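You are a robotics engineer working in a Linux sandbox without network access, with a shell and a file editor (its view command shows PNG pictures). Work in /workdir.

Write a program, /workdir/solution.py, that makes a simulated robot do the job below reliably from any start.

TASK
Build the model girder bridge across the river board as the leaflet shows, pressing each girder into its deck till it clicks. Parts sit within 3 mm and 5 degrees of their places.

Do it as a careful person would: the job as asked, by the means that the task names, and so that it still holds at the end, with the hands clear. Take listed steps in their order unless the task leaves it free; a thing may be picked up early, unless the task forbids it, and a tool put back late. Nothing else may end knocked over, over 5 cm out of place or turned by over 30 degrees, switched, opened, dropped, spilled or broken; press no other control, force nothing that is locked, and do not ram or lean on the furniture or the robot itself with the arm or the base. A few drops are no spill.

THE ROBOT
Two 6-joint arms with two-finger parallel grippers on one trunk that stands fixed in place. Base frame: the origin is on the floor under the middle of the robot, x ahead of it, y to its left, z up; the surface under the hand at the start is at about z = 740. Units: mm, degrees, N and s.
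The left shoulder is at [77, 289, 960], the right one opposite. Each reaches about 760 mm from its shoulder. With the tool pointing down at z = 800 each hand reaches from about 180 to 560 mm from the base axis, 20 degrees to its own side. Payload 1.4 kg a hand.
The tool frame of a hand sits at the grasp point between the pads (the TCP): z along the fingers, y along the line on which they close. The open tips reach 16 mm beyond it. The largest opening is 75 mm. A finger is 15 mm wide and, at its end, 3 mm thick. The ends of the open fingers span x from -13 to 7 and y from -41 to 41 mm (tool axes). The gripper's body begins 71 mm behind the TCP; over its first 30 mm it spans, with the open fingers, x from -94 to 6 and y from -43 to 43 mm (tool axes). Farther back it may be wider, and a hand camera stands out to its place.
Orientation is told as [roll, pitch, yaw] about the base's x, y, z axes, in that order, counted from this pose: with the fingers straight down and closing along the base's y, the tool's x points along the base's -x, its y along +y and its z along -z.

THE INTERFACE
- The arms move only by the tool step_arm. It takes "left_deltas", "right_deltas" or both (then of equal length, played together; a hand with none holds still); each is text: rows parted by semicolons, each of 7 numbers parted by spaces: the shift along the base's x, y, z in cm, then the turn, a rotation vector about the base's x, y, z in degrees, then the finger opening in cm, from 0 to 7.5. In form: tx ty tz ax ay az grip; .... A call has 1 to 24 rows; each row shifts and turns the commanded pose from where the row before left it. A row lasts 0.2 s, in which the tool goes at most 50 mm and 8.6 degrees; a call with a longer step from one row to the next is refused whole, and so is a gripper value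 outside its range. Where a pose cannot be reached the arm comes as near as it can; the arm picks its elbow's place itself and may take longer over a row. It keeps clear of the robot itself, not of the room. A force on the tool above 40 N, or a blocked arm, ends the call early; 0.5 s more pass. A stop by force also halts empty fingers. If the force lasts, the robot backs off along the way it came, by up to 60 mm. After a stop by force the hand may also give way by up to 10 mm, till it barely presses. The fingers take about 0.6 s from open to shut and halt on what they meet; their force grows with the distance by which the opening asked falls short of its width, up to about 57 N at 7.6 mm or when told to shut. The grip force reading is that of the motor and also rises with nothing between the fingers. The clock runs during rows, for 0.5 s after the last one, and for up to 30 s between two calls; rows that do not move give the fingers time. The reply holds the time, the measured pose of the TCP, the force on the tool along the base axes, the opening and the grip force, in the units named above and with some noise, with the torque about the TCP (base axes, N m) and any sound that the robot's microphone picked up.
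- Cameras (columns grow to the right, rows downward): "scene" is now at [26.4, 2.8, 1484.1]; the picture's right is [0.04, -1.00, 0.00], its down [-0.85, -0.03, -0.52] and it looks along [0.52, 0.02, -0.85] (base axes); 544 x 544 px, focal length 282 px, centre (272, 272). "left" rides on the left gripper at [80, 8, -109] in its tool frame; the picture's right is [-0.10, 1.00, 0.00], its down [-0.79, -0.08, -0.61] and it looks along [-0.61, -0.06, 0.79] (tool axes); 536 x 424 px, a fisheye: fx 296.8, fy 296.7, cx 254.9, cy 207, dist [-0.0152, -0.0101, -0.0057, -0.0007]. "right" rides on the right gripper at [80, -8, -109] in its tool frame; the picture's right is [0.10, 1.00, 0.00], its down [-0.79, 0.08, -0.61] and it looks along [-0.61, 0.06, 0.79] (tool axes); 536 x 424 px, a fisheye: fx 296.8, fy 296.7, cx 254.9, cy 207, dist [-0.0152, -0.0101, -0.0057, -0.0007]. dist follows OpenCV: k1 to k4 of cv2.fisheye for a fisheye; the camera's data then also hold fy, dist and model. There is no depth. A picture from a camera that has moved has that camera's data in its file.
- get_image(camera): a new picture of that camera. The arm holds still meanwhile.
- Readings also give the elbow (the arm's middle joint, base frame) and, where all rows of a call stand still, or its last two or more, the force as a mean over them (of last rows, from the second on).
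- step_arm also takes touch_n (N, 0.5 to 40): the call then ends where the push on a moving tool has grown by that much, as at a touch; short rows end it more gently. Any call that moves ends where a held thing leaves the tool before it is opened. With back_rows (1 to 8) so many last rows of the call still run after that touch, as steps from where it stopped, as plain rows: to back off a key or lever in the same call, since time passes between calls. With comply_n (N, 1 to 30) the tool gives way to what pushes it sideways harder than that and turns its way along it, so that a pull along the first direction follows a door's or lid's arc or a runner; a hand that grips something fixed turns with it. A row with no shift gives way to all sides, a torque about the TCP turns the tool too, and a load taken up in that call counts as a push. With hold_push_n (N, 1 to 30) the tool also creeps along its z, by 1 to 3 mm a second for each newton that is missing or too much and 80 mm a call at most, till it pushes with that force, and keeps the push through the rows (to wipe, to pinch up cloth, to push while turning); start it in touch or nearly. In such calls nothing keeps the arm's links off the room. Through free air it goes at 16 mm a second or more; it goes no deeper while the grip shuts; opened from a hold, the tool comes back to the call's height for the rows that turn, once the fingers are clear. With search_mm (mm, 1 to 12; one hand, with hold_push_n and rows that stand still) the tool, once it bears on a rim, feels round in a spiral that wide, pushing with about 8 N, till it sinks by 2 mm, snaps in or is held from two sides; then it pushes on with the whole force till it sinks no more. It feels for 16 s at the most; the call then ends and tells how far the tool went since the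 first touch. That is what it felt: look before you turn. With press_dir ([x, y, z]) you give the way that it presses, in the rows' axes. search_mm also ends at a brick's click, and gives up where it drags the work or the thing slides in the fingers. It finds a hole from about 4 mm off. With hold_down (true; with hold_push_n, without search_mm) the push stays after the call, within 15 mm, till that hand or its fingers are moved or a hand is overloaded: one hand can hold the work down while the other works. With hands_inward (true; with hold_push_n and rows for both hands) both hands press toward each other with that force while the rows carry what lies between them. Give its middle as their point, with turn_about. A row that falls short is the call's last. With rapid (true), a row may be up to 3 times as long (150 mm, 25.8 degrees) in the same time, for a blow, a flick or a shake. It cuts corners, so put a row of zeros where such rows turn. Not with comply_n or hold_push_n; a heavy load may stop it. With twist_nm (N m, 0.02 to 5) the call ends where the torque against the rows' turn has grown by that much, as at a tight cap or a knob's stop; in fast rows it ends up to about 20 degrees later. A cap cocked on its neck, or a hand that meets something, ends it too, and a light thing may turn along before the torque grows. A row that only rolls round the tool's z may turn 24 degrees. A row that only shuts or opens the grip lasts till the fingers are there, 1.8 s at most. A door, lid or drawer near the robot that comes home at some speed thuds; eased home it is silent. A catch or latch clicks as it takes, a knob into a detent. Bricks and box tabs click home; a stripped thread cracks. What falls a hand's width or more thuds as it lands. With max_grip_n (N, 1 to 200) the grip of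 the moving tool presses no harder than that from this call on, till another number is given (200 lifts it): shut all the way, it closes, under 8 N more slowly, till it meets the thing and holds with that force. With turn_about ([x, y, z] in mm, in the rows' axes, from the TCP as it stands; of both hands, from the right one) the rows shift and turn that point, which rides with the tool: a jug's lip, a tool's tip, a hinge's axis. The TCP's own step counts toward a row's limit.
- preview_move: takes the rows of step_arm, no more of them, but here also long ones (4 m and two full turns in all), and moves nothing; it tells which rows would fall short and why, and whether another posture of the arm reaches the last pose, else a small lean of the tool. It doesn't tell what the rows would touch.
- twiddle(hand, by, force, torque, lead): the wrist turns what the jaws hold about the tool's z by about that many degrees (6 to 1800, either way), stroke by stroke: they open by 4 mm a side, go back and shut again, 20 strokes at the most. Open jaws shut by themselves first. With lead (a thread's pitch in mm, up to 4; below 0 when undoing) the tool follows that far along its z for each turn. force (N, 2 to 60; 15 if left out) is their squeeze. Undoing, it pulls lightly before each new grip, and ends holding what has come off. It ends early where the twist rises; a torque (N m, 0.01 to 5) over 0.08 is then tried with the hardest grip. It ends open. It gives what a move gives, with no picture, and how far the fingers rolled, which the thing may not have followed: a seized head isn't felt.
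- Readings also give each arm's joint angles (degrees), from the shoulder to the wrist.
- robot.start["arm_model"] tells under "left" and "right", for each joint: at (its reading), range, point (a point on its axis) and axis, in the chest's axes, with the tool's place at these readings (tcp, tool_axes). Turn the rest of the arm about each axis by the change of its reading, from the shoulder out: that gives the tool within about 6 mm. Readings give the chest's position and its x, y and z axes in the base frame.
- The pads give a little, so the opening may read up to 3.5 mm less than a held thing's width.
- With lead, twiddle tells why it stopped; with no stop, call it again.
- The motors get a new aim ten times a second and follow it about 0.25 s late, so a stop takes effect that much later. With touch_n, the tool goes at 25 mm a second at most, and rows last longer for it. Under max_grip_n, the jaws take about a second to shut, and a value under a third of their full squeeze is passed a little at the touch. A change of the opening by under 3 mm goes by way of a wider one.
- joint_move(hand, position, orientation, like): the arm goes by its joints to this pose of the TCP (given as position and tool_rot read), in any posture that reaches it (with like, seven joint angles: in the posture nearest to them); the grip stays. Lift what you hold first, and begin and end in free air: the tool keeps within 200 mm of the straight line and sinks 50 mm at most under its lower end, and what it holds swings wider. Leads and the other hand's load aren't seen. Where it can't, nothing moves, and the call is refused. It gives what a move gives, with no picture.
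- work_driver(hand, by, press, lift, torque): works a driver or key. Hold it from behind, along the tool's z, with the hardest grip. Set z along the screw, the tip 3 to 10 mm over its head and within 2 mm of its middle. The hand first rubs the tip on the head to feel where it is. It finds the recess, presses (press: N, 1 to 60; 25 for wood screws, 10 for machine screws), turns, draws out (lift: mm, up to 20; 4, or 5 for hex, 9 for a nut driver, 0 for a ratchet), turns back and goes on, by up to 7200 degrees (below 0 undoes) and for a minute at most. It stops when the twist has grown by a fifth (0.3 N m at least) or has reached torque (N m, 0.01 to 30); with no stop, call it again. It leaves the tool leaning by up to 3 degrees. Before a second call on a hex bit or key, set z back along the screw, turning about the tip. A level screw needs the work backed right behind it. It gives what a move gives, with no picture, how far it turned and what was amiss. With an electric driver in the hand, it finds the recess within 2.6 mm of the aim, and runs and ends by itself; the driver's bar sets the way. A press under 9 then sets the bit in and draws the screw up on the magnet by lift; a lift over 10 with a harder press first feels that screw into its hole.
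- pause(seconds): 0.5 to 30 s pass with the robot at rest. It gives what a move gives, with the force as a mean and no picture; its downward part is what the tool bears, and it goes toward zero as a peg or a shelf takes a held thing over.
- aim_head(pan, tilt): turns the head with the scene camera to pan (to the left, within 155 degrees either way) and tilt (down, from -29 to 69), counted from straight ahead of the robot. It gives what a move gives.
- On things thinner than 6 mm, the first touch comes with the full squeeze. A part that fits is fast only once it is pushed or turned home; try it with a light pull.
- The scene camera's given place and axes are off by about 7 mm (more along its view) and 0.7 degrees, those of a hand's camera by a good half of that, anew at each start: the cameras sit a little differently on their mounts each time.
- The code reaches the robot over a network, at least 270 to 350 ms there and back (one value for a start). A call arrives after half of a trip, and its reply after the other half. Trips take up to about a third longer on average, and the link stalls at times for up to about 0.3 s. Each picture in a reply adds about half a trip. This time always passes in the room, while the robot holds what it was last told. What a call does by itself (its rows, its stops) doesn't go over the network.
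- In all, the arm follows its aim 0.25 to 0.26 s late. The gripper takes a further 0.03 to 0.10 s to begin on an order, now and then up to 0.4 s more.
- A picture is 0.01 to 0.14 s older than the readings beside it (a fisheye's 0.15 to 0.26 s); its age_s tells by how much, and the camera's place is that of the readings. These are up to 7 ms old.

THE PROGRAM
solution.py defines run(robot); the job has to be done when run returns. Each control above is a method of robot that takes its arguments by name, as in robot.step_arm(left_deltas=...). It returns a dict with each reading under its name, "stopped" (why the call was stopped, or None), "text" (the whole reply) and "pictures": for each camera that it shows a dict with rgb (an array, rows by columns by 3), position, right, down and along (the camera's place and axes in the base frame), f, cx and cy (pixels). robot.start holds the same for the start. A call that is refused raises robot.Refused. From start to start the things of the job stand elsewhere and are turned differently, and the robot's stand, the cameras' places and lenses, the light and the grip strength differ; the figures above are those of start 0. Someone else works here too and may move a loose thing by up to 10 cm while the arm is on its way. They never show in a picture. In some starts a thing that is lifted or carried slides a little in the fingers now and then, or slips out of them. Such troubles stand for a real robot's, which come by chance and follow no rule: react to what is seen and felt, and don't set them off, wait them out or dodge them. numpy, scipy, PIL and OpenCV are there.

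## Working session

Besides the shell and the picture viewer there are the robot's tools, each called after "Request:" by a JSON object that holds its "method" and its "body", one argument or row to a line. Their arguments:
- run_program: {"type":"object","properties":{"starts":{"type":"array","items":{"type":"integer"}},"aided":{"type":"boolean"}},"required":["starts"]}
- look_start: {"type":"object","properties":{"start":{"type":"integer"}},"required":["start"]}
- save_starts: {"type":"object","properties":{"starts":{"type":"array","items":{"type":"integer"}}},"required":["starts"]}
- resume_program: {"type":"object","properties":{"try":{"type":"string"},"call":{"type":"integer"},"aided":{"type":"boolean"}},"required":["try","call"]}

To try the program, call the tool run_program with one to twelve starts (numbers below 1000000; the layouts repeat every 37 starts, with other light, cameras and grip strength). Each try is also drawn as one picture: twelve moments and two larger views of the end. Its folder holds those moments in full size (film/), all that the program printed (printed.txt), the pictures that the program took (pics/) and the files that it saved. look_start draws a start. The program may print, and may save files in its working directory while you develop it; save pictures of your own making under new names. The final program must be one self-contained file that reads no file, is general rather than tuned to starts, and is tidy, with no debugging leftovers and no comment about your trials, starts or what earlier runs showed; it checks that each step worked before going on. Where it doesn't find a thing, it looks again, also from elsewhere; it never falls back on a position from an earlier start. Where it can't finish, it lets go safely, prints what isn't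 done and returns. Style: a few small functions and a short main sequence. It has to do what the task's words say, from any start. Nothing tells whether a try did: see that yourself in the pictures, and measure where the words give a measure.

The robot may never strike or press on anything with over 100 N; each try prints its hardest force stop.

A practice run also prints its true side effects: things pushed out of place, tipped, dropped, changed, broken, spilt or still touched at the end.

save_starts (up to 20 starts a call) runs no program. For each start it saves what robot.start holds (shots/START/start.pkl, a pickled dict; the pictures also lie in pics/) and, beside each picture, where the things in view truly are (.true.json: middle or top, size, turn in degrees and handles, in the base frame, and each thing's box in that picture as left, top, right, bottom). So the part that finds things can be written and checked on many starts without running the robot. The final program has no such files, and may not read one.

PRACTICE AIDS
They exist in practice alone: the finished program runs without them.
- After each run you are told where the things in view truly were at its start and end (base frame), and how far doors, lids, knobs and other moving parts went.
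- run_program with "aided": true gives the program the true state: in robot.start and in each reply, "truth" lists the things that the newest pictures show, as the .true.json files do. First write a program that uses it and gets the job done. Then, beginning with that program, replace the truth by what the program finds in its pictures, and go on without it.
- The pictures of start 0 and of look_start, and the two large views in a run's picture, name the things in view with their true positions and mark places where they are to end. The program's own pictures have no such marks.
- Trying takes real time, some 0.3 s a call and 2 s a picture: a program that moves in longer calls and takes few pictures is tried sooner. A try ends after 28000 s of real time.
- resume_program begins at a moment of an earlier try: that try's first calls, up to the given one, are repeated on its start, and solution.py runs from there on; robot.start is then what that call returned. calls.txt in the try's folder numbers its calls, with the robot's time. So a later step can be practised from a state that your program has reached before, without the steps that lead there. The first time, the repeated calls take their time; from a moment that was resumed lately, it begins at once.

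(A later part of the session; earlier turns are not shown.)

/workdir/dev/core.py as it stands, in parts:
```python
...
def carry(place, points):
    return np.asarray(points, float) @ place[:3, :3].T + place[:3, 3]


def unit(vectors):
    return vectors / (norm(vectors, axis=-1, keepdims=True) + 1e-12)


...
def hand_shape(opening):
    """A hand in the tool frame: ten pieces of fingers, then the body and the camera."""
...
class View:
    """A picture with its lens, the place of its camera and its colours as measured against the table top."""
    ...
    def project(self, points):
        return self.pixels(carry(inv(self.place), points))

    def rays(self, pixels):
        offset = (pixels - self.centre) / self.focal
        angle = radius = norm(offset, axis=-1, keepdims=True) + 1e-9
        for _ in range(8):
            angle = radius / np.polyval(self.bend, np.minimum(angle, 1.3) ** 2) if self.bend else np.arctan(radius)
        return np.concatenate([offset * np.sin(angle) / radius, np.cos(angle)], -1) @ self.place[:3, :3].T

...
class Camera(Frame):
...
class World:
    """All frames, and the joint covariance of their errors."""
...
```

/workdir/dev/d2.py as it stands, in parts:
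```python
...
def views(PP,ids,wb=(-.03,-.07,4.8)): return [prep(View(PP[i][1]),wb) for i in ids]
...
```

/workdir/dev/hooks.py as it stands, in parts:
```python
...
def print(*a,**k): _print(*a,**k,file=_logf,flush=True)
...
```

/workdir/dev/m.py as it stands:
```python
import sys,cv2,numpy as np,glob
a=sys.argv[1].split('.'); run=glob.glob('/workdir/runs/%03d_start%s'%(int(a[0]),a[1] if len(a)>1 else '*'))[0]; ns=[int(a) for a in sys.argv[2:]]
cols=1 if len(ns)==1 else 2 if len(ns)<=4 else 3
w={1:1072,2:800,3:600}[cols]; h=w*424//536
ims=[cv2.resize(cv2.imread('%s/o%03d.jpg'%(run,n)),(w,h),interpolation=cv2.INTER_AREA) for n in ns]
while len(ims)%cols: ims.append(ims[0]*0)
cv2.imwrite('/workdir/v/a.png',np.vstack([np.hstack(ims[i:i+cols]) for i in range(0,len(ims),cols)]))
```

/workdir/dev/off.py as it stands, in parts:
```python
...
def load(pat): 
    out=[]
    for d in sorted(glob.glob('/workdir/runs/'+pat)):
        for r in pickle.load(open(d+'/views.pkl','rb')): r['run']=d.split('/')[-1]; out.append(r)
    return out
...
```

View /workdir/v/a.png

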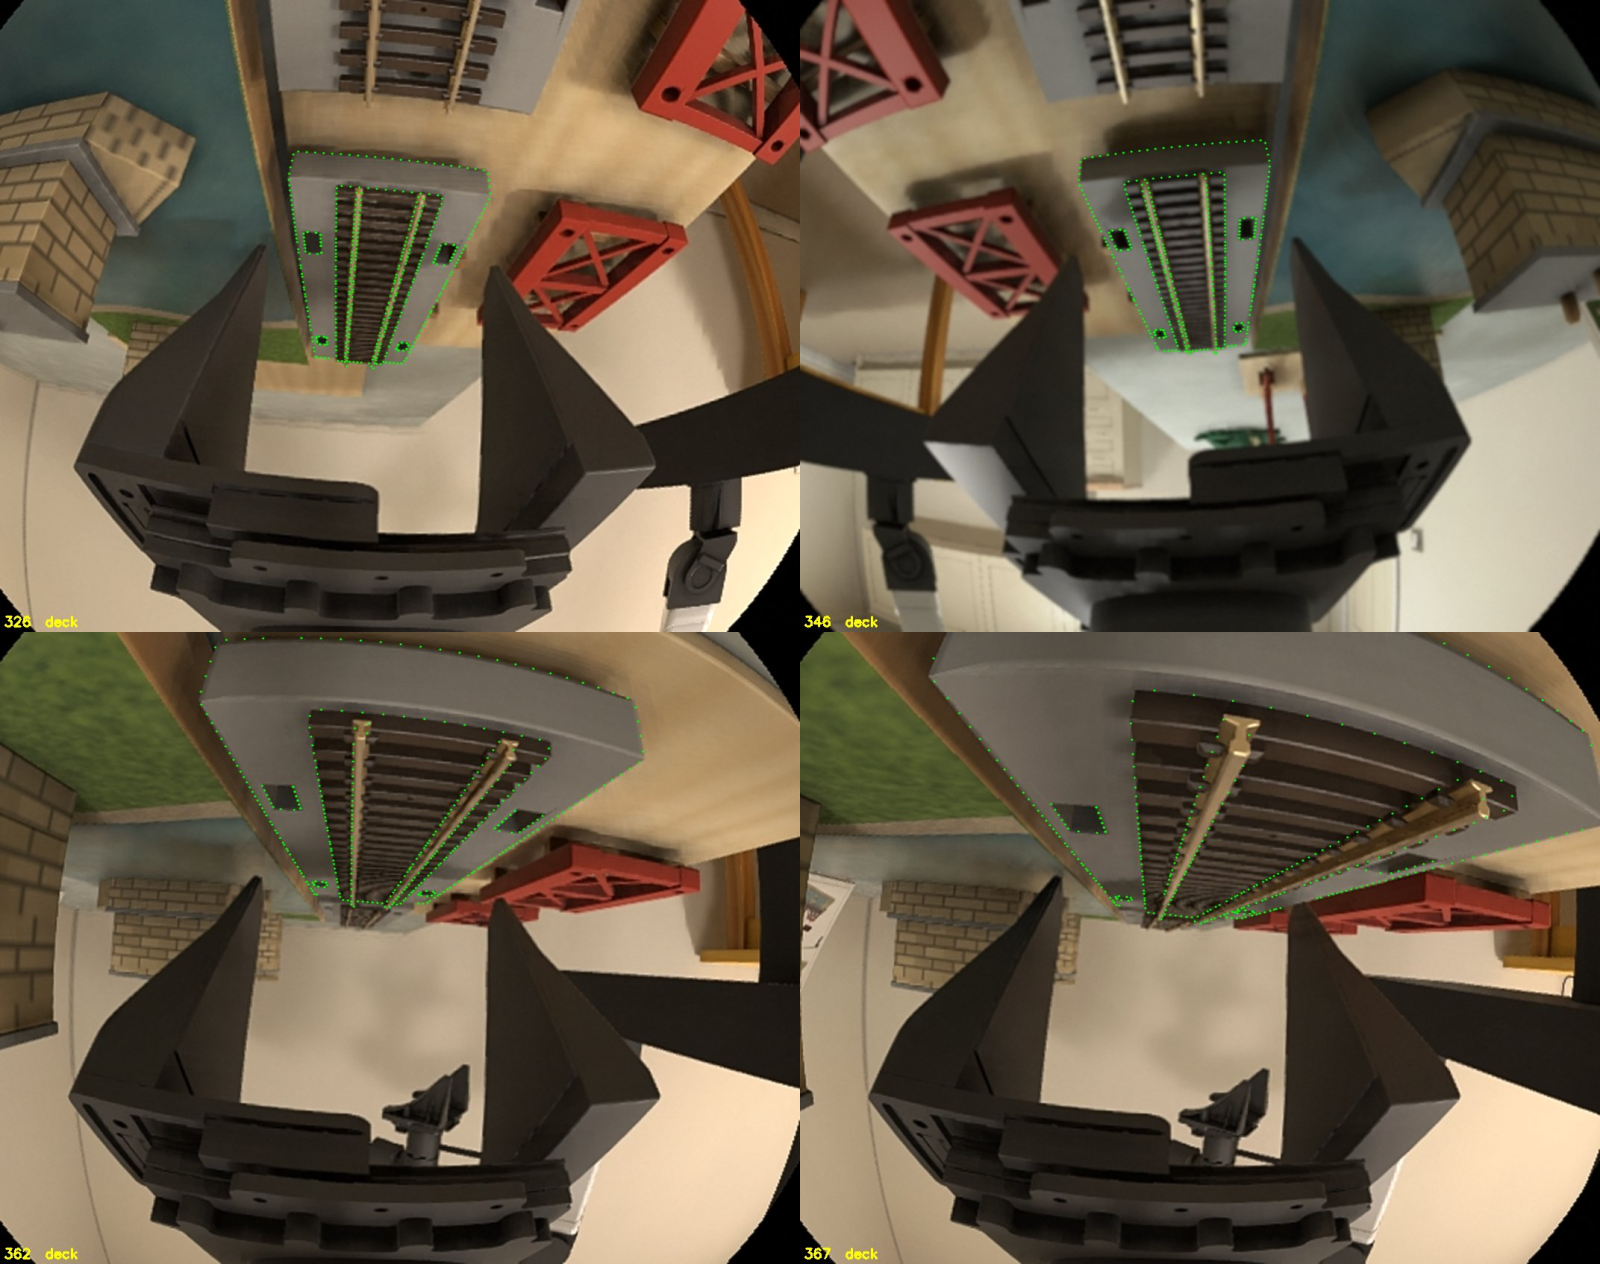

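```bash
cd /workdir; ls dev; cat dev/tp.py; cat > dev/hv.py <<'E'
"""list views in which the other hand is well in sight: direction in that hand's tool frame"""
from tp import *
import glob
out=[]
for run in sorted(glob.glob('/workdir/runs/02[34]_start*')):
    V=pickle.load(open(run+'/views.pkl','rb'))
    for v in V:
        if 'bodies' not in v or not v['arm']: continue
        hands=[P for n,P in v['bodies'] if n=='hand']; H=hands[int(v['arm']=='right')]
        c=carry(inv(v['place']),carry(H,(-44,0,-60))); d=carry(inv(H),v['place'][:3,3])-(-44,0,-60)
        if c[2]>0 and np.hypot(c[0],c[1])/c[2]<.8 and c[1]/c[2]<.1 and norm(c)<330: out.append((run[-12:],v['no'],unit(d),norm(c)))
for o in out: print(o[0],o[1],o[2].round(1),int(o[3]))
E
cd dev; python hv.py | awk '{k=$3" "$4" "$5" "$6; if(!s[k]++)print}' | head -70
```

```text
D9.pkl
T9.pkl
T9b.pkl
all.sh
c1.py
cal.py
cal2.py
cal3.py
cal4.py
col.pkl
col.py
core.py
d2.py
d3.py
d4.py
dim2.py
dims.py
dr
dry.py
dry.txt
dry3.txt
dry_a.txt
dry_b.txt
edge.py
exlib.py
f1.py
f2.py
f3.py
f4.py
f5.py
f6.py
fing.py
hooks.py
kin.py
kin0.py
lay.py
left.pkl
m.py
mont.py
off.py
reach.py
right.pkl
riv.npy
src_023
st.py
t1.py
t2.py
t3.py
t4.py
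t5.py
t6.py
tb.py
tf.py
th.py
tk.py
tp.py
tp2.py
tq.py
tr.py
tt.py
vis0.py
vis1.py
from core import *
import pickle,json,time,sys
np.set_printoptions(precision=1,suppress=True,linewidth=200)
NAMES={'river board':'river board','rack':'girder board','abutment':'stone abutment','footing':'pointed pier footing','pier':'stone pier','deck':'bridge deck','girder':'lattice girder','bracing':'top bracing'}
def truth(s):
    th={}
    for c in ['scene','left','right']:
        for t in json.load(open(f'/workdir/shots/{s}/pics/000_{c}.true.json'))['things']: th[(t['name'],tuple(t['centre']))]=t
    return list(th.values())
class Fake:
    def __init__(s,n): s.start=pickle.load(open(f'/workdir/shots/{n}/start.pkl','rb'))
import core
KIT=kit(); core.kit=lambda:KIT
def site_of(n):
    site=Site(Fake(n)); th=truth(n)
    for name,parts in site.parts.items():
        for p,t in zip(parts,[t for t in th if t['name']==NAMES[name]]):
            p.local=flat(*t['centre'][:2],max(t['foot_top_z'][0],740),(t['yaw']+180)%180-90); p.known=True
    site.leaflet.local=pose(site.river.pose()[:3,3]); return site,th
SEATS=[('abutment',flat(0,182.6,20)),('abutment',flat(0,-182.6,20,180)),('footing',flat(0,0,20)),('pier',flat(0,0,40)),('deck',flat(0,92.4,76)),('deck',flat(0,-92.4,76)),
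 ('girder',flat(23.6,92.4,78)),('girder',flat(23.6,-92.4,78)),('girder',flat(-23.6,92.4,78)),('girder',flat(-23.6,-92.4,78)),('bracing',flat(0,92.4,151)),('bracing',flat(0,-92.4,151))]
if __name__=='__main__':
  for n in range(37):
    site,th=site_of(n); R=site.river.local.copy(); db=[t for t in th if t['name']=='deck board']
    gapv=(R[0,3]-75-230*abs(np.sin(np.radians(yaw_of(R))))*.9-(db[0]['centre'][0]+80)) if db else -1
    line='%2d river %s yaw %3.0f gap %3.0f |'%(n,R[:2,3].round(),yaw_of(R),gapv)
    for x in (R[0,3],590,570,550):
        if x>R[0,3]: continue
        site.river.local=R.copy(); site.river.local[0,3]=x; out=[]
        for p in sum(site.parts.values(),[]): p.known=p is site.river
        used={k:list(v) for k,v in site.parts.items()}
        for name,seat in SEATS:
            p=used[name].pop(); seats=np.array([seat@flat(0,0,0,t) for t in p.kind.turns])
            c=hold_costs(site,p,site.river.pose()@seats)+np.where(p.kind.firm,0,np.inf)+p.kind.costs
            out.append(c.min()); p.attach(site.river,0,seat); p.known=True
        out=np.array(out); line+=' %d:%s'%(x,'%.0f'%out.max() if out.max()<99 else 'X'+''.join('aAfpdDgGhHbB'[i] for i in np.flatnonzero(out>99)))
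    print(line)
/023_start26 258 [0.6 0.8 0.1] 274
/023_start26 260 [0.6 0.8 0.1] 278
/023_start26 266 [0.7 0.7 0. ] 281
/023_start26 271 [0.7 0.7 0.2] 287
/023_start26 289 [0.6 0.8 0.1] 304
/023_start26 291 [0.7 0.8 0.1] 308
/023_start26 302 [0.6 0.7 0.2] 316
/023_start26 318 [ 0.5 -0.8  0.4] 297
/023_start26 320 [ 0.5 -0.8  0.3] 302
/023_start26 332 [ 0.5 -0.7  0.5] 328
/023_start26 351 [ 0.3 -0.3  0.9] 312
/023_start26 353 [0.3 0.1 0.9] 250
/023_start26 356 [0.3 0.  0.9] 229
/023_start26 360 [0.4 0.1 0.9] 207
/023_start26 370 [ 0.6  0.6 -0.5] 274
/023_start26 384 [ 0.6  0.7 -0.3] 268
s/023_start4 211 [-0.4  0.9  0.1] 264
s/023_start4 213 [-0.5  0.9  0. ] 269
s/023_start4 219 [-0.5  0.9 -0. ] 273
s/023_start4 224 [-0.5  0.9  0.2] 280
s/023_start4 240 [-0.2 -1.   0. ] 293
s/023_start4 242 [-0.2 -1.  -0. ] 298
s/023_start4 248 [-0.2 -1.  -0.1] 300
s/023_start4 253 [-0.2 -1.   0.1] 298
s/023_start4 270 [ 0.4 -0.8  0.3] 263
s/023_start4 309 [-0.2  1.   0.1] 230
s/023_start4 341 [-0.3  0.9  0.2] 228
s/023_start4 366 [-0.3  0.9  0.2] 230
s/023_start4 395 [ 0.9 -0.4  0.2] 293
s/023_start4 397 [ 0.9 -0.5  0.2] 293
s/023_start4 403 [ 0.9 -0.5  0.1] 295
s/023_start4 408 [ 0.8 -0.4  0.3] 307
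s/023_start4 464 [-0.3  0.9  0.3] 269
s/023_start4 466 [-0.3  0.9  0.2] 270
s/023_start4 472 [-0.3  0.9  0.2] 273
s/023_start5 270 [ 0.6 -0.8  0.2] 289
s/023_start5 272 [ 0.6 -0.8  0.1] 294
s/023_start5 278 [ 0.7 -0.8  0.1] 297
s/023_start5 283 [ 0.6 -0.7  0.2] 305
s/023_start5 320 [0.6 0.8 0.1] 271
s/023_start5 322 [0.6 0.8 0. ] 278
s/023_start5 337 [ 0.6  0.8 -0. ] 278
s/023_start5 342 [0.6 0.8 0.1] 283
s/023_start5 373 [ 0.8 -0.6  0.2] 329
s/024_start1 379 [ 0.7 -0.7  0.1] 290
s/024_start1 384 [ 0.6 -0.7  0.3] 299
s/024_start1 427 [0.6 0.8 0.1] 267
s/024_start1 429 [0.6 0.8 0.1] 273
s/024_start1 440 [0.6 0.8 0.2] 284
s/024_start1 478 [-0.3  0.9  0.2] 252
s/024_start1 481 [-0.7 -0.   0.7] 251
s/024_start1 483 [-0.6 -0.   0.8] 232
s/024_start1 501 [-0.2 -0.9  0.5] 248
s/024_start1 507 [-0.2 -0.9  0.5] 249
s/024_start1 581 [ 0.7 -0.4 -0.6] 269
s/024_start1 583 [ 0.7 -0.4 -0.5] 276
s/024_start1 589 [ 0.7 -0.5 -0.5] 280
s/024_start1 595 [ 0.8 -0.5 -0.4] 256
s/024_start1 649 [ 0.4 -0.9  0.2] 259
s/024_start1 657 [ 0.5 -0.9  0.1] 264
s/024_start1 714 [-0.2 -0.9  0.3] 247
s/024_start1 774 [0.6 0.8 0.3] 285
s/024_start1 776 [0.6 0.7 0.3] 287
s/024_start1 782 [0.6 0.7 0.2] 291
s/024_start1 785 [0.6 0.8 0.2] 289
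s/024_start1 791 [0.6 0.7 0.2] 292
s/024_start1 796 [0.6 0.7 0.4] 308
/024_start24 382 [-0.3  0.9  0.3] 238
/024_start24 384 [-0.3  0.9  0.2] 241
/024_start24 390 [-0.3  0.9  0.2] 245
```

```bash
cd /workdir; cat > dev/ho.py <<'E'
"""rectified view of the other hand with the model drawn: ho.py RUN.START.NO ..."""
from tp import *
import glob
ims=[]
for arg in sys.argv[1:]:
    r,s,n=map(int,arg.split('.')); V=pickle.load(open('/workdir/runs/%03d_start%d/views.pkl'%(r,s),'rb')); v=[v for v in V if v['no']==n][0]
    prev=[w for w in V if w['no']<n and w['arm'] and w['arm']!=v['arm']][-1]
    pic=dict(v['picture'],rgb=cv2.imdecode(v['picture']['rgb'],1))
    W=World(); cam=Camera(W,None,v['place'],np.zeros(6)); cam.tint=v['tint']; view=View(pic,cam)
    H=[P for k,P in v['bodies'] if k=='hand'][int(v['arm']=='right')]
    eye=v['place'][:3,3]; c=carry(H,(-20,0,-85)); z=unit(c-eye); y=H[:3,2]-z*(H[:3,2]@z)
    if norm(y)<.5: y=H[:3,0]-z*(H[:3,0]@z)
    y=unit(y); x=np.cross(y,z); R=np.c_[x,y,z]; f=2.6*norm(c-eye); S=780
    u,w=np.meshgrid(np.arange(S)-S/2,np.arange(S)-S/2); rays=np.dstack([u,w,0*u+f])@R.T
    im=cv2.remap(pic['rgb'],*view.project(eye+rays.reshape(-1,3)).reshape(S,S,2).astype('f4').transpose(2,0,1),cv2.INTER_CUBIC)
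    im=(255*(im/255.)**.55).astype('u1').copy()
    def P(p): q=(carry(H,p)-eye)@R; return (q[...,:2]/q[...,2:]*f+S/2)
    width=float(os.environ.get('W',0)) if (os:=__import__('os')).environ.get('W') else prev['width']
    for so in hand_shape(round(width)):
        cv2.polylines(im,[cv2.convexHull((P(so.corners)*8).astype('i4'))],True,(0,255,0),1,cv2.LINE_AA,3)
    cv2.putText(im,arg+' '+str(unit(carry(inv(H),eye)-(-20,0,-85)).round(1)),(5,20),0,.6,(255,255,0),2); ims.append(im)
while len(ims)%2: ims.append(ims[0]*0)
cv2.imwrite('/workdir/v/a.png',np.vstack([np.hstack(ims[i:i+2]) for i in range(0,len(ims),2)])[...,::-1])
E
cd dev; python ho.py 23.4.219 23.4.248 24.24.390 24.1.483
```

```text
(no output)
```

View /workdir/v/a.png

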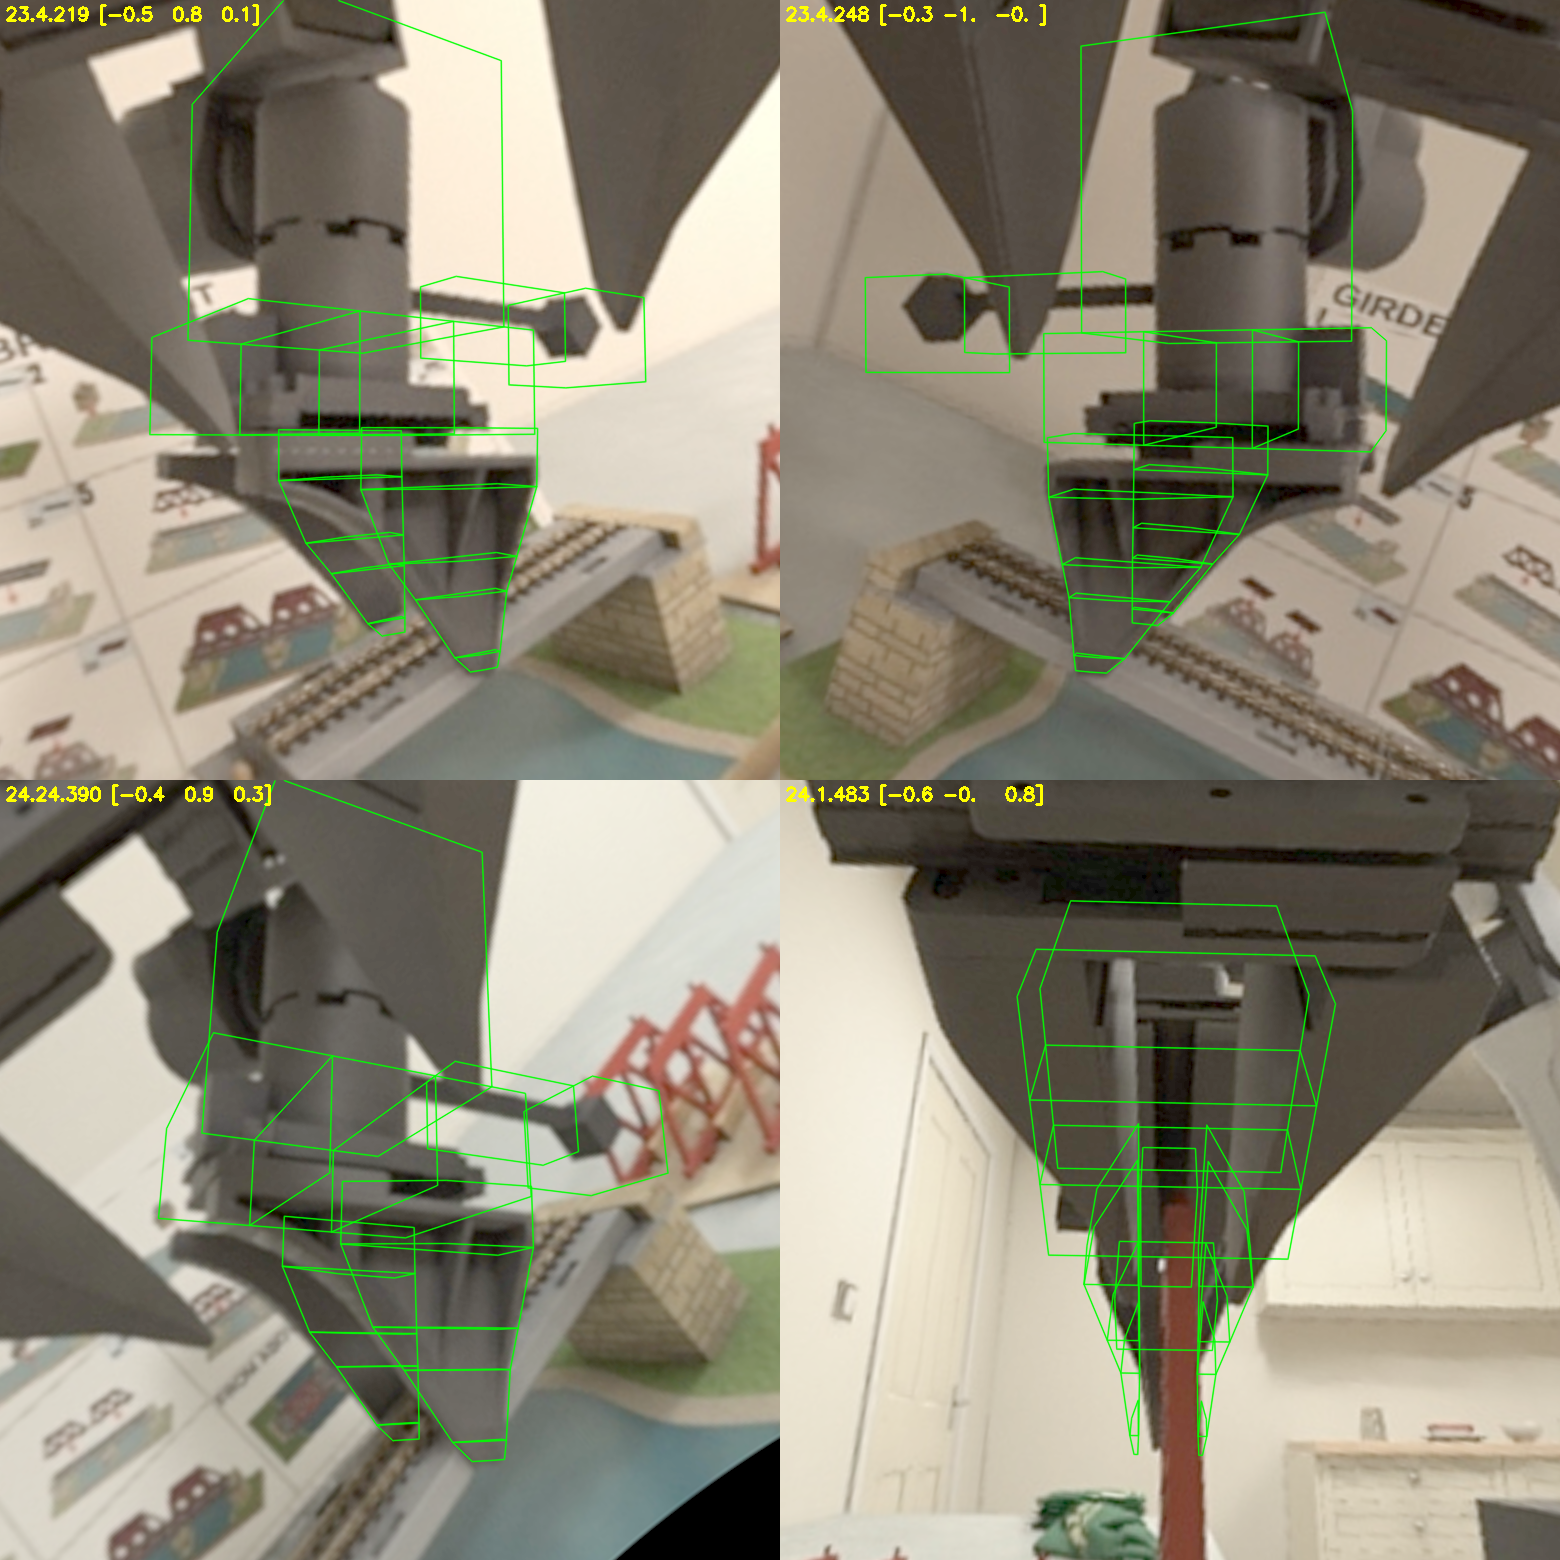

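```bash
cd /workdir; sed -n 342,462p runs/024_start26/log.txt | grep -v TEXT | cut -c1-190
```

```text
== install girder [23.5 0 2] call 376 t 631.5 cpu 122
  take girder left 377 13.9 [0 -26 67.5] [-0.1 -1 0] [1 -0.1 0]
  swing right 379 at [270 -440 975] miss [-0.6 -0.9 -1.1 0.2 0 0.5] q [-36 6 9 72 4 0]
Trying again: the left arm finds no way.
   TRUTH [([449.0, -217.0, 787.0], -105.0, 0), ([498.0, -230.0, 787.0], -105.0, 0), ([546.0, -244.0, 787.0], -105.0, 0), ([594.0, -257.0, 787.0], -105.0, 0)]
  swing left 391 at [270 440 975] miss [-0.3 -1 3.2 0.4 0 0.3] q [34 6 10 76 0 -4]
  swing right 393 at [436.8 -238.2 895.8] miss [-0.8 -0.8 -0.4 -0.2 0.2 0] q [7 16 15 35 4 0]
  #394 river board ok 0.43/129 0.43/131 0.43/131 d[-0.6 -1.9 -2.6 -0.4 -0.1 0] err[2.6 1.3 0.4 -1]
  #394 rack ok 0.08/-426 0.58/182 0.45/38 0.07/-406 0.12/-295 0.11/-288 0.58/181 0.58/181 0.58/181 d[0 0.1 -0.2 -0.1 0 -0.1] err[-5.3 1.4 0.2 -1.5]
  swing right 396 at [403.3 -214.5 885] miss [-1.3 0.4 1 -0.3 -0.2 -0.1] q [12 11 24 32 4 0]
  #397 river board ok 0.50/180 0.50/182 0.50/181 d[1.4 -1.5 0 0 0.1 -0.2] err[2.6 1.2 0.4 -0.9]
  #397 girder ok 0.61/91 0.61/91 0.61/91 d[0 -0.7 0.2 0 0 0.1] err[-3.5 2.5 0.1 -1.5]
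   TRUTH [([449.0, -217.0, 787.0], -105.0, 0), ([498.0, -230.0, 787.0], -105.0, 0), ([546.0, -244.0, 787.0], -105.0, 0), ([594.0, -257.0, 787.0], -105.0, 0)]
== install girder [23.5 0 2] call 397 t 667.9 cpu 128
  take girder left 383 17.7 [0 -26 67.5] [-1 -0.2 0] [0.2 -1 0]
  swing right 399 at [270 -440 975] miss [2.4 0.4 -1.1 0.5 -0.2 0] q [-37 5 9 72 3 -1]
  swing left 402 at [422.5 -183.4 814.4] miss [-0.1 -1.9 1.3 -0.4 -0.1 -0.6] q [-40 76 -5 -70 -36 -92]
  #403 rack ok 0.17/-72 0.13/-68 0.13/-81 0.14/-83 0.14/-84 0.15/-74 0.48/34 0.48/35 0.48/35 d[-1.1 -0.3 6.4 -0.5 -0.4 -0.3] err[-5.6 1.2 0.6 -1.5]
  #403 girder ok 0.52/48 0.52/48 0.52/47 d[-0.1 0.1 0 0 0 0] err[-4.1 2.8 0.4 -1.5]
  move left 407 calls 4 miss [-0.4 -0.4 1.5 -0.2 -0.2 -0.1] F [-2.3 2.6 1.8] q3 -14
  #408 girder ok 0.22/-15 0.22/-15 0.34/8 d[8.8 -19.7 1.2 -0.3 0.6 1] err[-7.2 4.6 -0.4 -1.5]
Trying again: the girder is not where it was.
   TRUTH [([461.0, -238.0, 788.0], -104.0, 12), ([504.0, -247.0, 787.0], -104.0, 0), ([552.0, -258.0, 787.0], -104.0, 0), ([601.0, -271.0, 787.0], -104.0, 0)]
  swing left 414 at [270 440 975] miss [0.6 -0.4 -5 0.5 0.2 0] q [34 5 9 77 -1 -4]
  swing right 416 at [436.5 -238.3 896] miss [0.3 0.5 0.7 0 -0.1 0] q [7 16 15 35 4 0]
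  #417 river board ok 0.43/129 0.43/130 0.43/129 d[-0.7 -0.9 -1.2 -0.2 0 0.1] err[2.7 1.5 0.4 -1]
  #417 rack ok 0.18/-251 0.10/-322 0.09/-355 0.11/-303 0.09/-315 0.14/-257 0.17/-250 0.23/-198 0.44/18 d[8 -18.1 -0.4 0 -0.1 1.5] err[-5.8 1.3 0.2 -1]
  swing right 419 at [416.8 -249.2 884.6] miss [-0.2 -0.4 1.4 -0.1 -0.1 -0.2] q [6 13 22 31 4 0]
  #420 river board ok 0.44/129 0.44/130 0.44/130 d[2.8 -2.2 0.5 0 -0.1 -0.3] err[2.5 1.5 0.4 -1]
  #420 girder NO 0.06/-61 0.06/-61 0.31/1 d[0 0 0 0 0 0] err
  swing right 422 at [416.9 -249.1 884.5] miss [-0.5 -0.1 0.4 -0.1 0 -0.3] q [6 12 22 32 4 0]
  #423 river board ok 0.44/133 0.45/136 0.45/137 d[0.1 -0.4 0 0 0 0] err[2.5 1.4 0.4 -0.9]
  #423 girder ok 0.10/-25 0.04/-12 0.15/-16 0.10/-40 0.11/-21 0.09/-23 0.06/-94 0.09/-88 0.54/38 d[-8.7 16.4 1.5 2.9 9.6 -0.6] err[-5 2.3 0.3 -1]
   TRUTH [([462.0, -241.0, 787.0], -104.0, 10), ([505.0, -249.0, 787.0], -104.0, 0), ([554.0, -261.0, 787.0], -104.0, 0), ([603.0, -273.0, 787.0], -104.0, 0)]
== install girder [23.5 0 2] call 423 t 719.5 cpu 140
  take girder right 417 15.4 [0 26 67.5] [-0.4 -0.9 0] [0.9 -0.4 -0.2]
  swing right 425 at [415.9 -192.3 824.4] miss [0.8 1.1 -1.2 0 0.4 0.3] q [43 47 52 -76 -63 -67]
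  #426 girder ok 0.18/-36 0.22/-26 0.17/-32 0.17/-27 0.22/-24 0.54/30 0.54/31 0.54/30 0.53/29 d[0.5 -0.6 -1.5 0.1 -0.4 -0.3] err[-4.9 2.3 0.2 -1]
  move right 428 calls 2 miss [-0.3 -0.4 -0.2 -0.1 0 -0.1] F [-0.2 -1.3 1.8] q3 49
  #429 girder ok 0.52/41 0.51/38 0.52/38 d[-0.1 1.4 -0.5 0 -0.1 0.3] err[-5 2.4 0.2 -1]
  move right 431 calls 2 miss [-1 -1.2 0.3 0.1 0 0] F [-2.6 -1 1.6] q3 46
  #432 girder ok 0.16/-42 0.45/22 0.47/27 d[0.8 -0.6 1.8 -2.7 1 -0.1] err[-5.9 2.7 -1.7 -1.5]
  move right 433 calls 1 miss [0.2 0.4 0.2 -0.1 0.2 0.1] F [0.3 0 0.4] q3 45
  swing right 437 at [580.9 70 915.3] miss [0.8 -0.1 -1.5 -0.2 0 0.3] q [50 68 -22 -49 -54 -88]
  swing left 439 at [488.1 85.9 1019.9] miss [-0.4 -1.7 2.3 -0.1 -0.1 -0.1] q [-26 32 -33 62 -1 -3]
  #440 river board ok 0.11/-179 0.12/-120 0.11/-206 0.13/-139 0.13/-127 0.09/-191 0.60/41 0.60/41 0.59/41 d[0.3 0 0.4 0 0 -0.1] err[2.6 1.3 0.3 -0.9]
  #440 girder ok 0.73/52 0.74/53 0.74/52 d[-0.8 -0.6 -0.9 -0.8 0.8 0] err[0.9 -0.1 0.2 -1.3]
  #442 river board ok 0.60/94 0.60/94 0.60/94 d[-0.1 0 0 0 0 0] err[2.6 1.3 0.3 -0.9]
  #443 river board ok 0.43/79 0.43/81 0.43/83 d[1.3 1.1 0.9 0.5 -0.6 0.1] err[2.6 1.3 0.4 -0.9]
  #442 deck ok 0.69/49 0.69/50 d[0 0 0 0 0 0] err[1.1 0.6 0.2 -1]
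  #443 deck ok 0.48/96 0.48/96 d[0.2 0 -0.1 0 -0.1 0] err[1.1 0.6 0.2 -1]
  #442 girder ok 0.72/54 0.72/55 0.72/54 d[0.1 0.2 -0.4 0.2 0 0] err[1.4 -0.4 -0.6 -0.9]
  #443 girder ok 0.73/144 0.73/144 0.72/153 d[-0.8 0.5 0.3 0 0.2 0.1] err[0.8 0.1 -0.3 -0.7]
   miss 443 [-1.6 -0.9 18 -0.4 1.1 0.3] [-0.9 0 1.2]
  move right 444 calls 1 miss [-0.6 -0.9 1.6 0.1 -0.1 -0.3] F [-3.9 -3.8 2.8] q3 -23
  move right 445 calls 1 miss [0.3 0.2 1 0.1 0 -0.2] F [2.2 1.9 -1.4] q3 -23
  move right 446 calls 1 miss [-0.7 -0.8 -1.7 0 0.3 0] F [-3.9 -4.4 2.7] q3 -24
  #448 river board ok 0.59/104 0.60/104 0.60/103 d[0 0.1 0 0 0 0] err[2.6 1.2 0.4 -0.9]
  #448 deck ok 0.63/48 0.63/48 d[0 0 0 0 0 0] err[1.1 0.5 0.2 -1]
  #448 girder ok 0.71/56 0.71/56 0.70/56 d[0.3 0.4 0.5 0 0 0.1] err[0.7 0.4 0.4 -0.8]
   miss 448 [-0.2 -0.5 2.7 -0.2 0.4 0.2] [-1.7 -1.7 2.3]
   settle 0 True [0 0]
  #454 river board ok 0.64/386 0.64/387 0.64/387 d[0.2 0.2 -0.3 0.1 -0.1 0.1] err[2.5 1.2 0.4 -0.8]
  #454 deck ok 0.55/70 0.54/69 d[-0.1 0 0 0 0 0] err[0.7 0.5 0.3 -1]
  #454 girder ok 0.76/119 0.76/119 0.76/119 d[-0.1 0 0.1 0 0 0] err[1 0.9 -0.3 -0.8]
   miss 454 [-0.1 0.3 1 0 -0.2 0.2] [3.7 4.3 -3.2]
== install girder [23.5 0 2] call 454 t 778.8 cpu 152
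  take girder right 94 39.8 [0 -24 67] [-0.2 -0.7 -0.6] [0.2 0.6 -0.8]
  swing left 456 at [270 440 975] miss [0.5 2.2 -1.1 -0.3 0 0.1] q [33 5 10 76 0 -5]
  swing right 459 at [484.2 -307.5 856.9] miss [-0.6 -0.1 -2.4 0.5 0 0.3] q [-13 34 0 50 43 -86]
  #460 rack ok 0.08/-298 0.06/-294 0.09/-287 0.09/-289 0.08/-282 0.09/-287 0.64/151 0.64/150 0.64/150 d[-4.3 0.6 0.5 0.1 0.6 0.2] err[-4.9 1.1 0.2 -1]
  #460 girder ok 0.60/21 0.61/21 0.60/21 d[0 0 0 0 0 0] err[-4.8 1.9 0 -1.1]
  move right 462 calls 2 miss [0.2 -0.2 0.1 -0.1 -0.3 -0.2] F [-0.5 -0.4 1.5] q3 2
  #463 girder ok 0.56/19 0.57/19 0.58/19 d[-1.4 1.2 0.3 0.1 0.2 0.2] err[-4.8 1.9 0.1 -1]
  move right 464 calls 1 miss [0.3 -1.6 0.3 -0.1 0 0] F [0 1 1.3] q3 5
  #465 girder ok 0.53/17 0.53/17 0.54/17 d[-0.8 0.3 -0.4 0 0.1 0.1] err[-4.8 1.9 0.1 -1]
  move right 466 calls 1 miss [-0.4 0.1 0.4 -0.1 0.1 0.2] F [-3.3 1.7 0.8] q3 5
  swing right 470 at [396.5 -26.7 925.3] miss [3 1 -0.4 0.1 -0.4 -0.7] q [34 10 21 18 21 -20]
  swing left 472 at [325.9 59.4 963.4] miss [-1.1 -1.6 0.4 0 0 -0.2] q [-42 -11 40 13 0 -4]
  #473 girder ok 0.60/111 0.60/109 0.59/106 d[0.9 -2.8 -2.9 -0.2 -0.3 0.1] err[-0.5 3.8 -2.3 -1.1]
  take girder left 419 25.7 [0 26 67.5] [-1 0 0] [0 -1 0]
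  swing left 475 at [418.4 77.6 918.6] miss [0.7 0.2 -1.8 -0.1 0.2 -0.1] q [-8 48 28 -77 -81 -94]
  #476 girder ok 0.71/140 0.71/141 0.71/140 d[-2 -1.5 3.7 0 0 0.1] err[-1 3 -0.6 -0.7]
  move left 477 calls 1 miss [-0.2 -0.1 1.3 0.4 0.2 0.3] F [-2.3 2 2.1] q3 26
  #478 girder ok 0.68/124 0.67/123 0.68/124 d[0.2 -0.6 1 -0.1 -0.1 -0.1] err[-1.6 3.5 -1.4 -0.4]
  move left 480 calls 2 miss [0.9 -0.5 0.3 0 -0.1 0.2] F [-1.3 4.7 1.7] q3 24
  #481 girder ok 0.63/114 0.64/115 0.65/118 d[0.6 -2.8 0.2 -0.4 -0.4 -0.6] err[-2.2 3.3 -1.1 0]
  move left 485 calls 4 miss [0.3 1 2.1 -0.5 -1.5 0.2] F [-1.4 4.5 -1.5] q3 16
Trying again: the fingers missed the girder.
   TRUTH [([589.0, 45.0, 859.0], -86.0, 0), ([426.0, -36.0, 887.0], -126.0, 8), ([553.0, -261.0, 787.0], -104.0, 0), ([602.0, -273.0, 787.0], -104.0, 0)]
   TRUTH [([589.0, 45.0, 859.0], -86.0, 0), ([414.0, -19.0, 910.0], -121.0, 10), ([553.0, -261.0, 787.0], -104.0, 0), ([602.0, -273.0, 787.0], -104.0, 0)]
== install girder [23.5 0 2] call 491 t 845.8 cpu 158
  swing left 494 at [270 440 975] miss [-3.6 1.7 1.1 -0.2 1 -1.3] q [33 5 10 75 0 -6]
  swing right 496 at [396.4 -24.7 925.3] miss [-2.7 -1.5 -5.2 -0.9 0.8 -0.2] q [34 10 20 17 21 -19]
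  swing left 498 at [331.7 61.2 969] miss [0.6 -1.2 -0.3 -0.1 0 -0.3] q [-41 -11 38 14 1 -4]
  #499 girder ok 0.20/-34 0.60/95 0.62/103 d[-4.8 -7.9 -4.3 -6.8 4 -0.3] err[0.6 6.3 -3.5 -1]
Trying again: the girder cannot be reached.
   TRUTH [([589.0, 45.0, 859.0], -86.0, 0), ([413.0, -5.0, 898.0], -119.0, 7), ([553.0, -261.0, 787.0], -104.0, 0), ([602.0, -273.0, 787.0], -104.0, 0)]
   TRUTH [([589.0, 45.0, 859.0], -86.0, 0), ([414.0, -3.0, 919.0], -119.0, 7), ([553.0, -261.0, 787.0], -104.0, 0), ([602.0, -273.0, 787.0], -104.0, 0)]
== install girder [23.5 0 2] call 501 t 865.4 cpu 160
  swing left 503 at [270 440 975] miss [-1.2 0.7 -1.1 0.1 0.3 0.2] q [33 5 10 76 0 -4]
  swing right 505 at [393.6 -29.6 923.5] miss [1 0.5 -1.6 0.4 -0.2 -0.1] q [32 6 29 7 24 -18]
  swing left 507 at [328.1 59.2 964.5] miss [1.1 0.7 1.6 0 -0.4 0.1] q [-42 -11 39 13 0 -4]
  #508 girder ok 0.60/110 0.60/110 0.62/113 d[-4.4 -3.2 -2.9 -0.7 0.7 -0.2] err[0.9 4.6 -2.2 -1]
  take girder left 419 39.2 [0 26 67.5] [-1 0 0] [0 -1 0]
  swing left 510 at [419.2 78.6 918.8] miss [0.9 0 -1.7 0 -0.1 0.1] q [-8 50 27 -83 -82 -99]
  #511 girder ok 0.71/141 0.71/141 0.72/142 d[-2.1 -2.7 3 -0.2 0 0.2] err[-0.4 4.2 -0.7 -0.8]
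  move left 513 calls 2 miss [0 -0.4 0.5 -0.3 -0.2 -0.2] F [1 0.3 -2.8] q3 26
  #514 girder ok 0.67/119 0.67/121 0.68/121 d[0.7 -1.1 1 -0.1 -0.2 -0.2] err[-2.3 4.9 -0.2 0]
  move left 516 calls 2 miss [0.1 0 -0.1 0.2 0.4 0.4] F [-1.8 4.1 0.3] q3 23
  #517 girder ok 0.63/108 0.64/112 0.65/115 d[0.6 -3.2 0.1 -0.4 -0.3 -0.7] err[-1.8 4.3 -1.1 0.3]
  move left 521 calls 4 miss [0 0 3.5 -0.8 -2.7 0.2] F [-3.9 2.3 4.8] q3 16
Trying again: the fingers missed the girder.
   TRUTH [([589.0, 45.0, 859.0], -86.0, 0), ([423.0, -36.0, 887.0], -126.0, 9), ([553.0, -261.0, 787.0], -104.0, 0), ([602.0, -273.0, 787.0], -104.0, 0)]
```

```bash
cd /workdir; python dev/m.py 024.26 403 408 473 476 481 517; sed -n 390,430p runs/024_start24/log.txt | grep -v TEXT | cut -c1-190
```

```text
== install girder [-23.5 0 2] call 469 t 811.0 cpu 136
  take girder right 237 32.2 [0 24 67] [-0.1 0.8 -0.6] [0.1 -0.6 -0.8]
  swing left 472 at [270 440 975] miss [0.1 0.7 0.1 -0.3 -0.1 -0.1] q [33 4 11 76 1 1]
  swing right 474 at [546 -294.7 857.2] miss [1.1 0.3 -3.2 -1.4 -0.2 -0.2] q [8 54 -35 75 -38 94]
  #475 rack ok 0.08/-305 0.08/-298 0.07/-321 0.60/145 0.60/144 0.08/-311 0.60/145 0.60/145 0.60/144 d[-0.7 -2 1 -0.1 0 -0.1] err[8.8 1.8 0.5 -0.2]
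  #475 girder ok 0.60/22 0.60/22 0.60/22 d[0 0 0 0 0 0] err[8.3 1.5 0.1 -0.1]
  move right 478 calls 3 miss [-0.6 0.1 -0.2 0.3 -0.2 -0.2] F [-2.1 -0.4 -1.2] q3 -31
  #479 girder ok 0.59/19 0.58/19 0.59/19 d[-0.1 -0.1 0.2 0 0 0] err[8.3 1.5 0.1 -0.1]
  move right 480 calls 1 miss [1.2 0.1 -1.1 0 0.2 0.1] F [6.8 1.3 -0.7] q3 -27
  #481 girder ok 0.48/15 0.50/17 0.52/17 d[0.2 0 0.7 0 0 -0.1] err[8.3 1.5 0.1 -0.2]
  move right 483 calls 2 miss [-1 0.1 -0.6 0.1 -0.1 -0.3] F [0.4 0.8 1.3] q3 -28
  swing right 488 at [388 -26.2 926.1] miss [0.2 1.8 -3 0.1 -0.7 0.5] q [35 11 19 24 17 -20]
  swing left 490 at [321.7 58.6 964.9] miss [1.1 0.5 2 -0.1 -0.1 0] q [-45 -13 41 13 2 0]
  #491 girder ok 0.59/95 0.58/92 0.58/91 d[0.4 -0.1 -3.2 -0.4 -0.4 0] err[9.7 2.2 -2.6 -0.6]
Trying again: the girder cannot be reached.
   TRUTH [([566.0, -60.0, 859.0], 90.0, 0), ([394.0, -5.0, 897.0], 60.0, 1), ([593.0, -355.0, 787.0], -85.0, 0), ([643.0, -350.0, 787.0], -85.0, 0)]
   TRUTH [([566.0, -60.0, 859.0], 90.0, 0), ([396.0, -4.0, 918.0], 60.0, 1), ([593.0, -355.0, 787.0], -85.0, 0), ([643.0, -350.0, 787.0], -85.0, 0)]
== install girder [-23.5 0 2] call 493 t 860.6 cpu 141
  swing left 495 at [270 440 975] miss [-1.1 -0.6 -2.1 -0.2 0.1 -0.2] q [33 5 11 76 1 1]
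  swing right 497 at [388.3 -26.6 926.8] miss [1.5 1.1 -3.7 0.4 0.1 0.3] q [35 11 19 24 17 -20]
  swing left 499 at [320.9 59.2 965.7] miss [-0.2 -0.9 2.2 -0.2 0 0.1] q [-44 -13 41 13 2 0]
  #500 girder ok 0.60/108 0.60/108 0.59/104 d[-0.1 0.6 -1.8 0.1 0.2 0] err[8.7 2.4 -2.6 -0.3]
  take girder left 363 17.0 [0 -26 67.5] [-1 0 0] [0 -1 0]
  swing left 502 at [414.1 79 923.3] miss [1.4 1.1 -1.2 0 0.2 -0.2] q [-9 47 30 -81 -80 -93]
  #503 girder ok 0.71/142 0.71/143 0.71/144 d[-0.5 1.4 1.2 0.5 -0.2 0.2] err[9.9 2.6 -1.7 -0.1]
  move left 505 calls 2 miss [0.2 0.1 0.4 0 -0.5 0.4] F [0.4 2 -2.9] q3 29
  #506 girder ok 0.67/134 0.67/134 0.67/136 d[0.4 -0.7 0.9 -0.1 -0.1 -0.1] err[9.3 3.6 -2 -0.5]
  move left 508 calls 2 miss [0 -0.1 -0.2 -0.2 -0.2 0.3] F [-3.9 6.7 0.3] q3 26
  #509 girder ok 0.65/124 0.65/125 0.65/126 d[0.7 -1.9 0.3 -0.2 -0.3 -0.5] err[8.1 3.6 -2.1 0.1]
  move left 513 calls 4 miss [0.6 0.3 2.4 -0.5 -1.4 0.3] F [-1.8 4.1 0.7] q3 19
Trying again: the fingers missed the girder.
   TRUTH [([566.0, -60.0, 859.0], 90.0, 0), ([409.0, -33.0, 890.0], 53.0, 8), ([593.0, -355.0, 787.0], -85.0, 0), ([643.0, -350.0, 787.0], -85.0, 0)]
   TRUTH [([566.0, -60.0, 859.0], 90.0, 0), ([395.0, -15.0, 912.0], 59.0, 10), ([593.0, -355.0, 787.0], -85.0, 0), ([643.0, -350.0, 787.0], -85.0, 0)]
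== install girder [-23.5 0 2] call 519 t 905.1 cpu 144
  swing left 522 at [270 440 975] miss [-3.3 2.2 0.3 -0.2 1.1 -1] q [33 4 12 75 0 0]
  swing right 524 at [387.8 -26.1 927.1] miss [-2.6 -3 -4.8 -0.9 0.9 -0.3] q [36 11 19 22 17 -20]
  swing left 526 at [324.4 63.1 967.5] miss [1.2 -2.5 1.6 -0.2 -0.1 -0.1] q [-43 -14 41 14 2 0]
  #527 girder ok 0.16/-46 0.56/73 0.56/76 d[-5.8 -8.1 -5.1 -7.2 4.4 -0.2] err[10.7 4.7 -3.3 -0.8]
Trying again: the girder cannot be reached.
   TRUTH [([566.0, -60.0, 859.0], 90.0, 0), ([395.0, -2.0, 897.0], 61.0, 7), ([593.0, -355.0, 787.0], -85.0, 0), ([643.0, -350.0, 787.0], -85.0, 0)]
Traceback (most recent call last):
```

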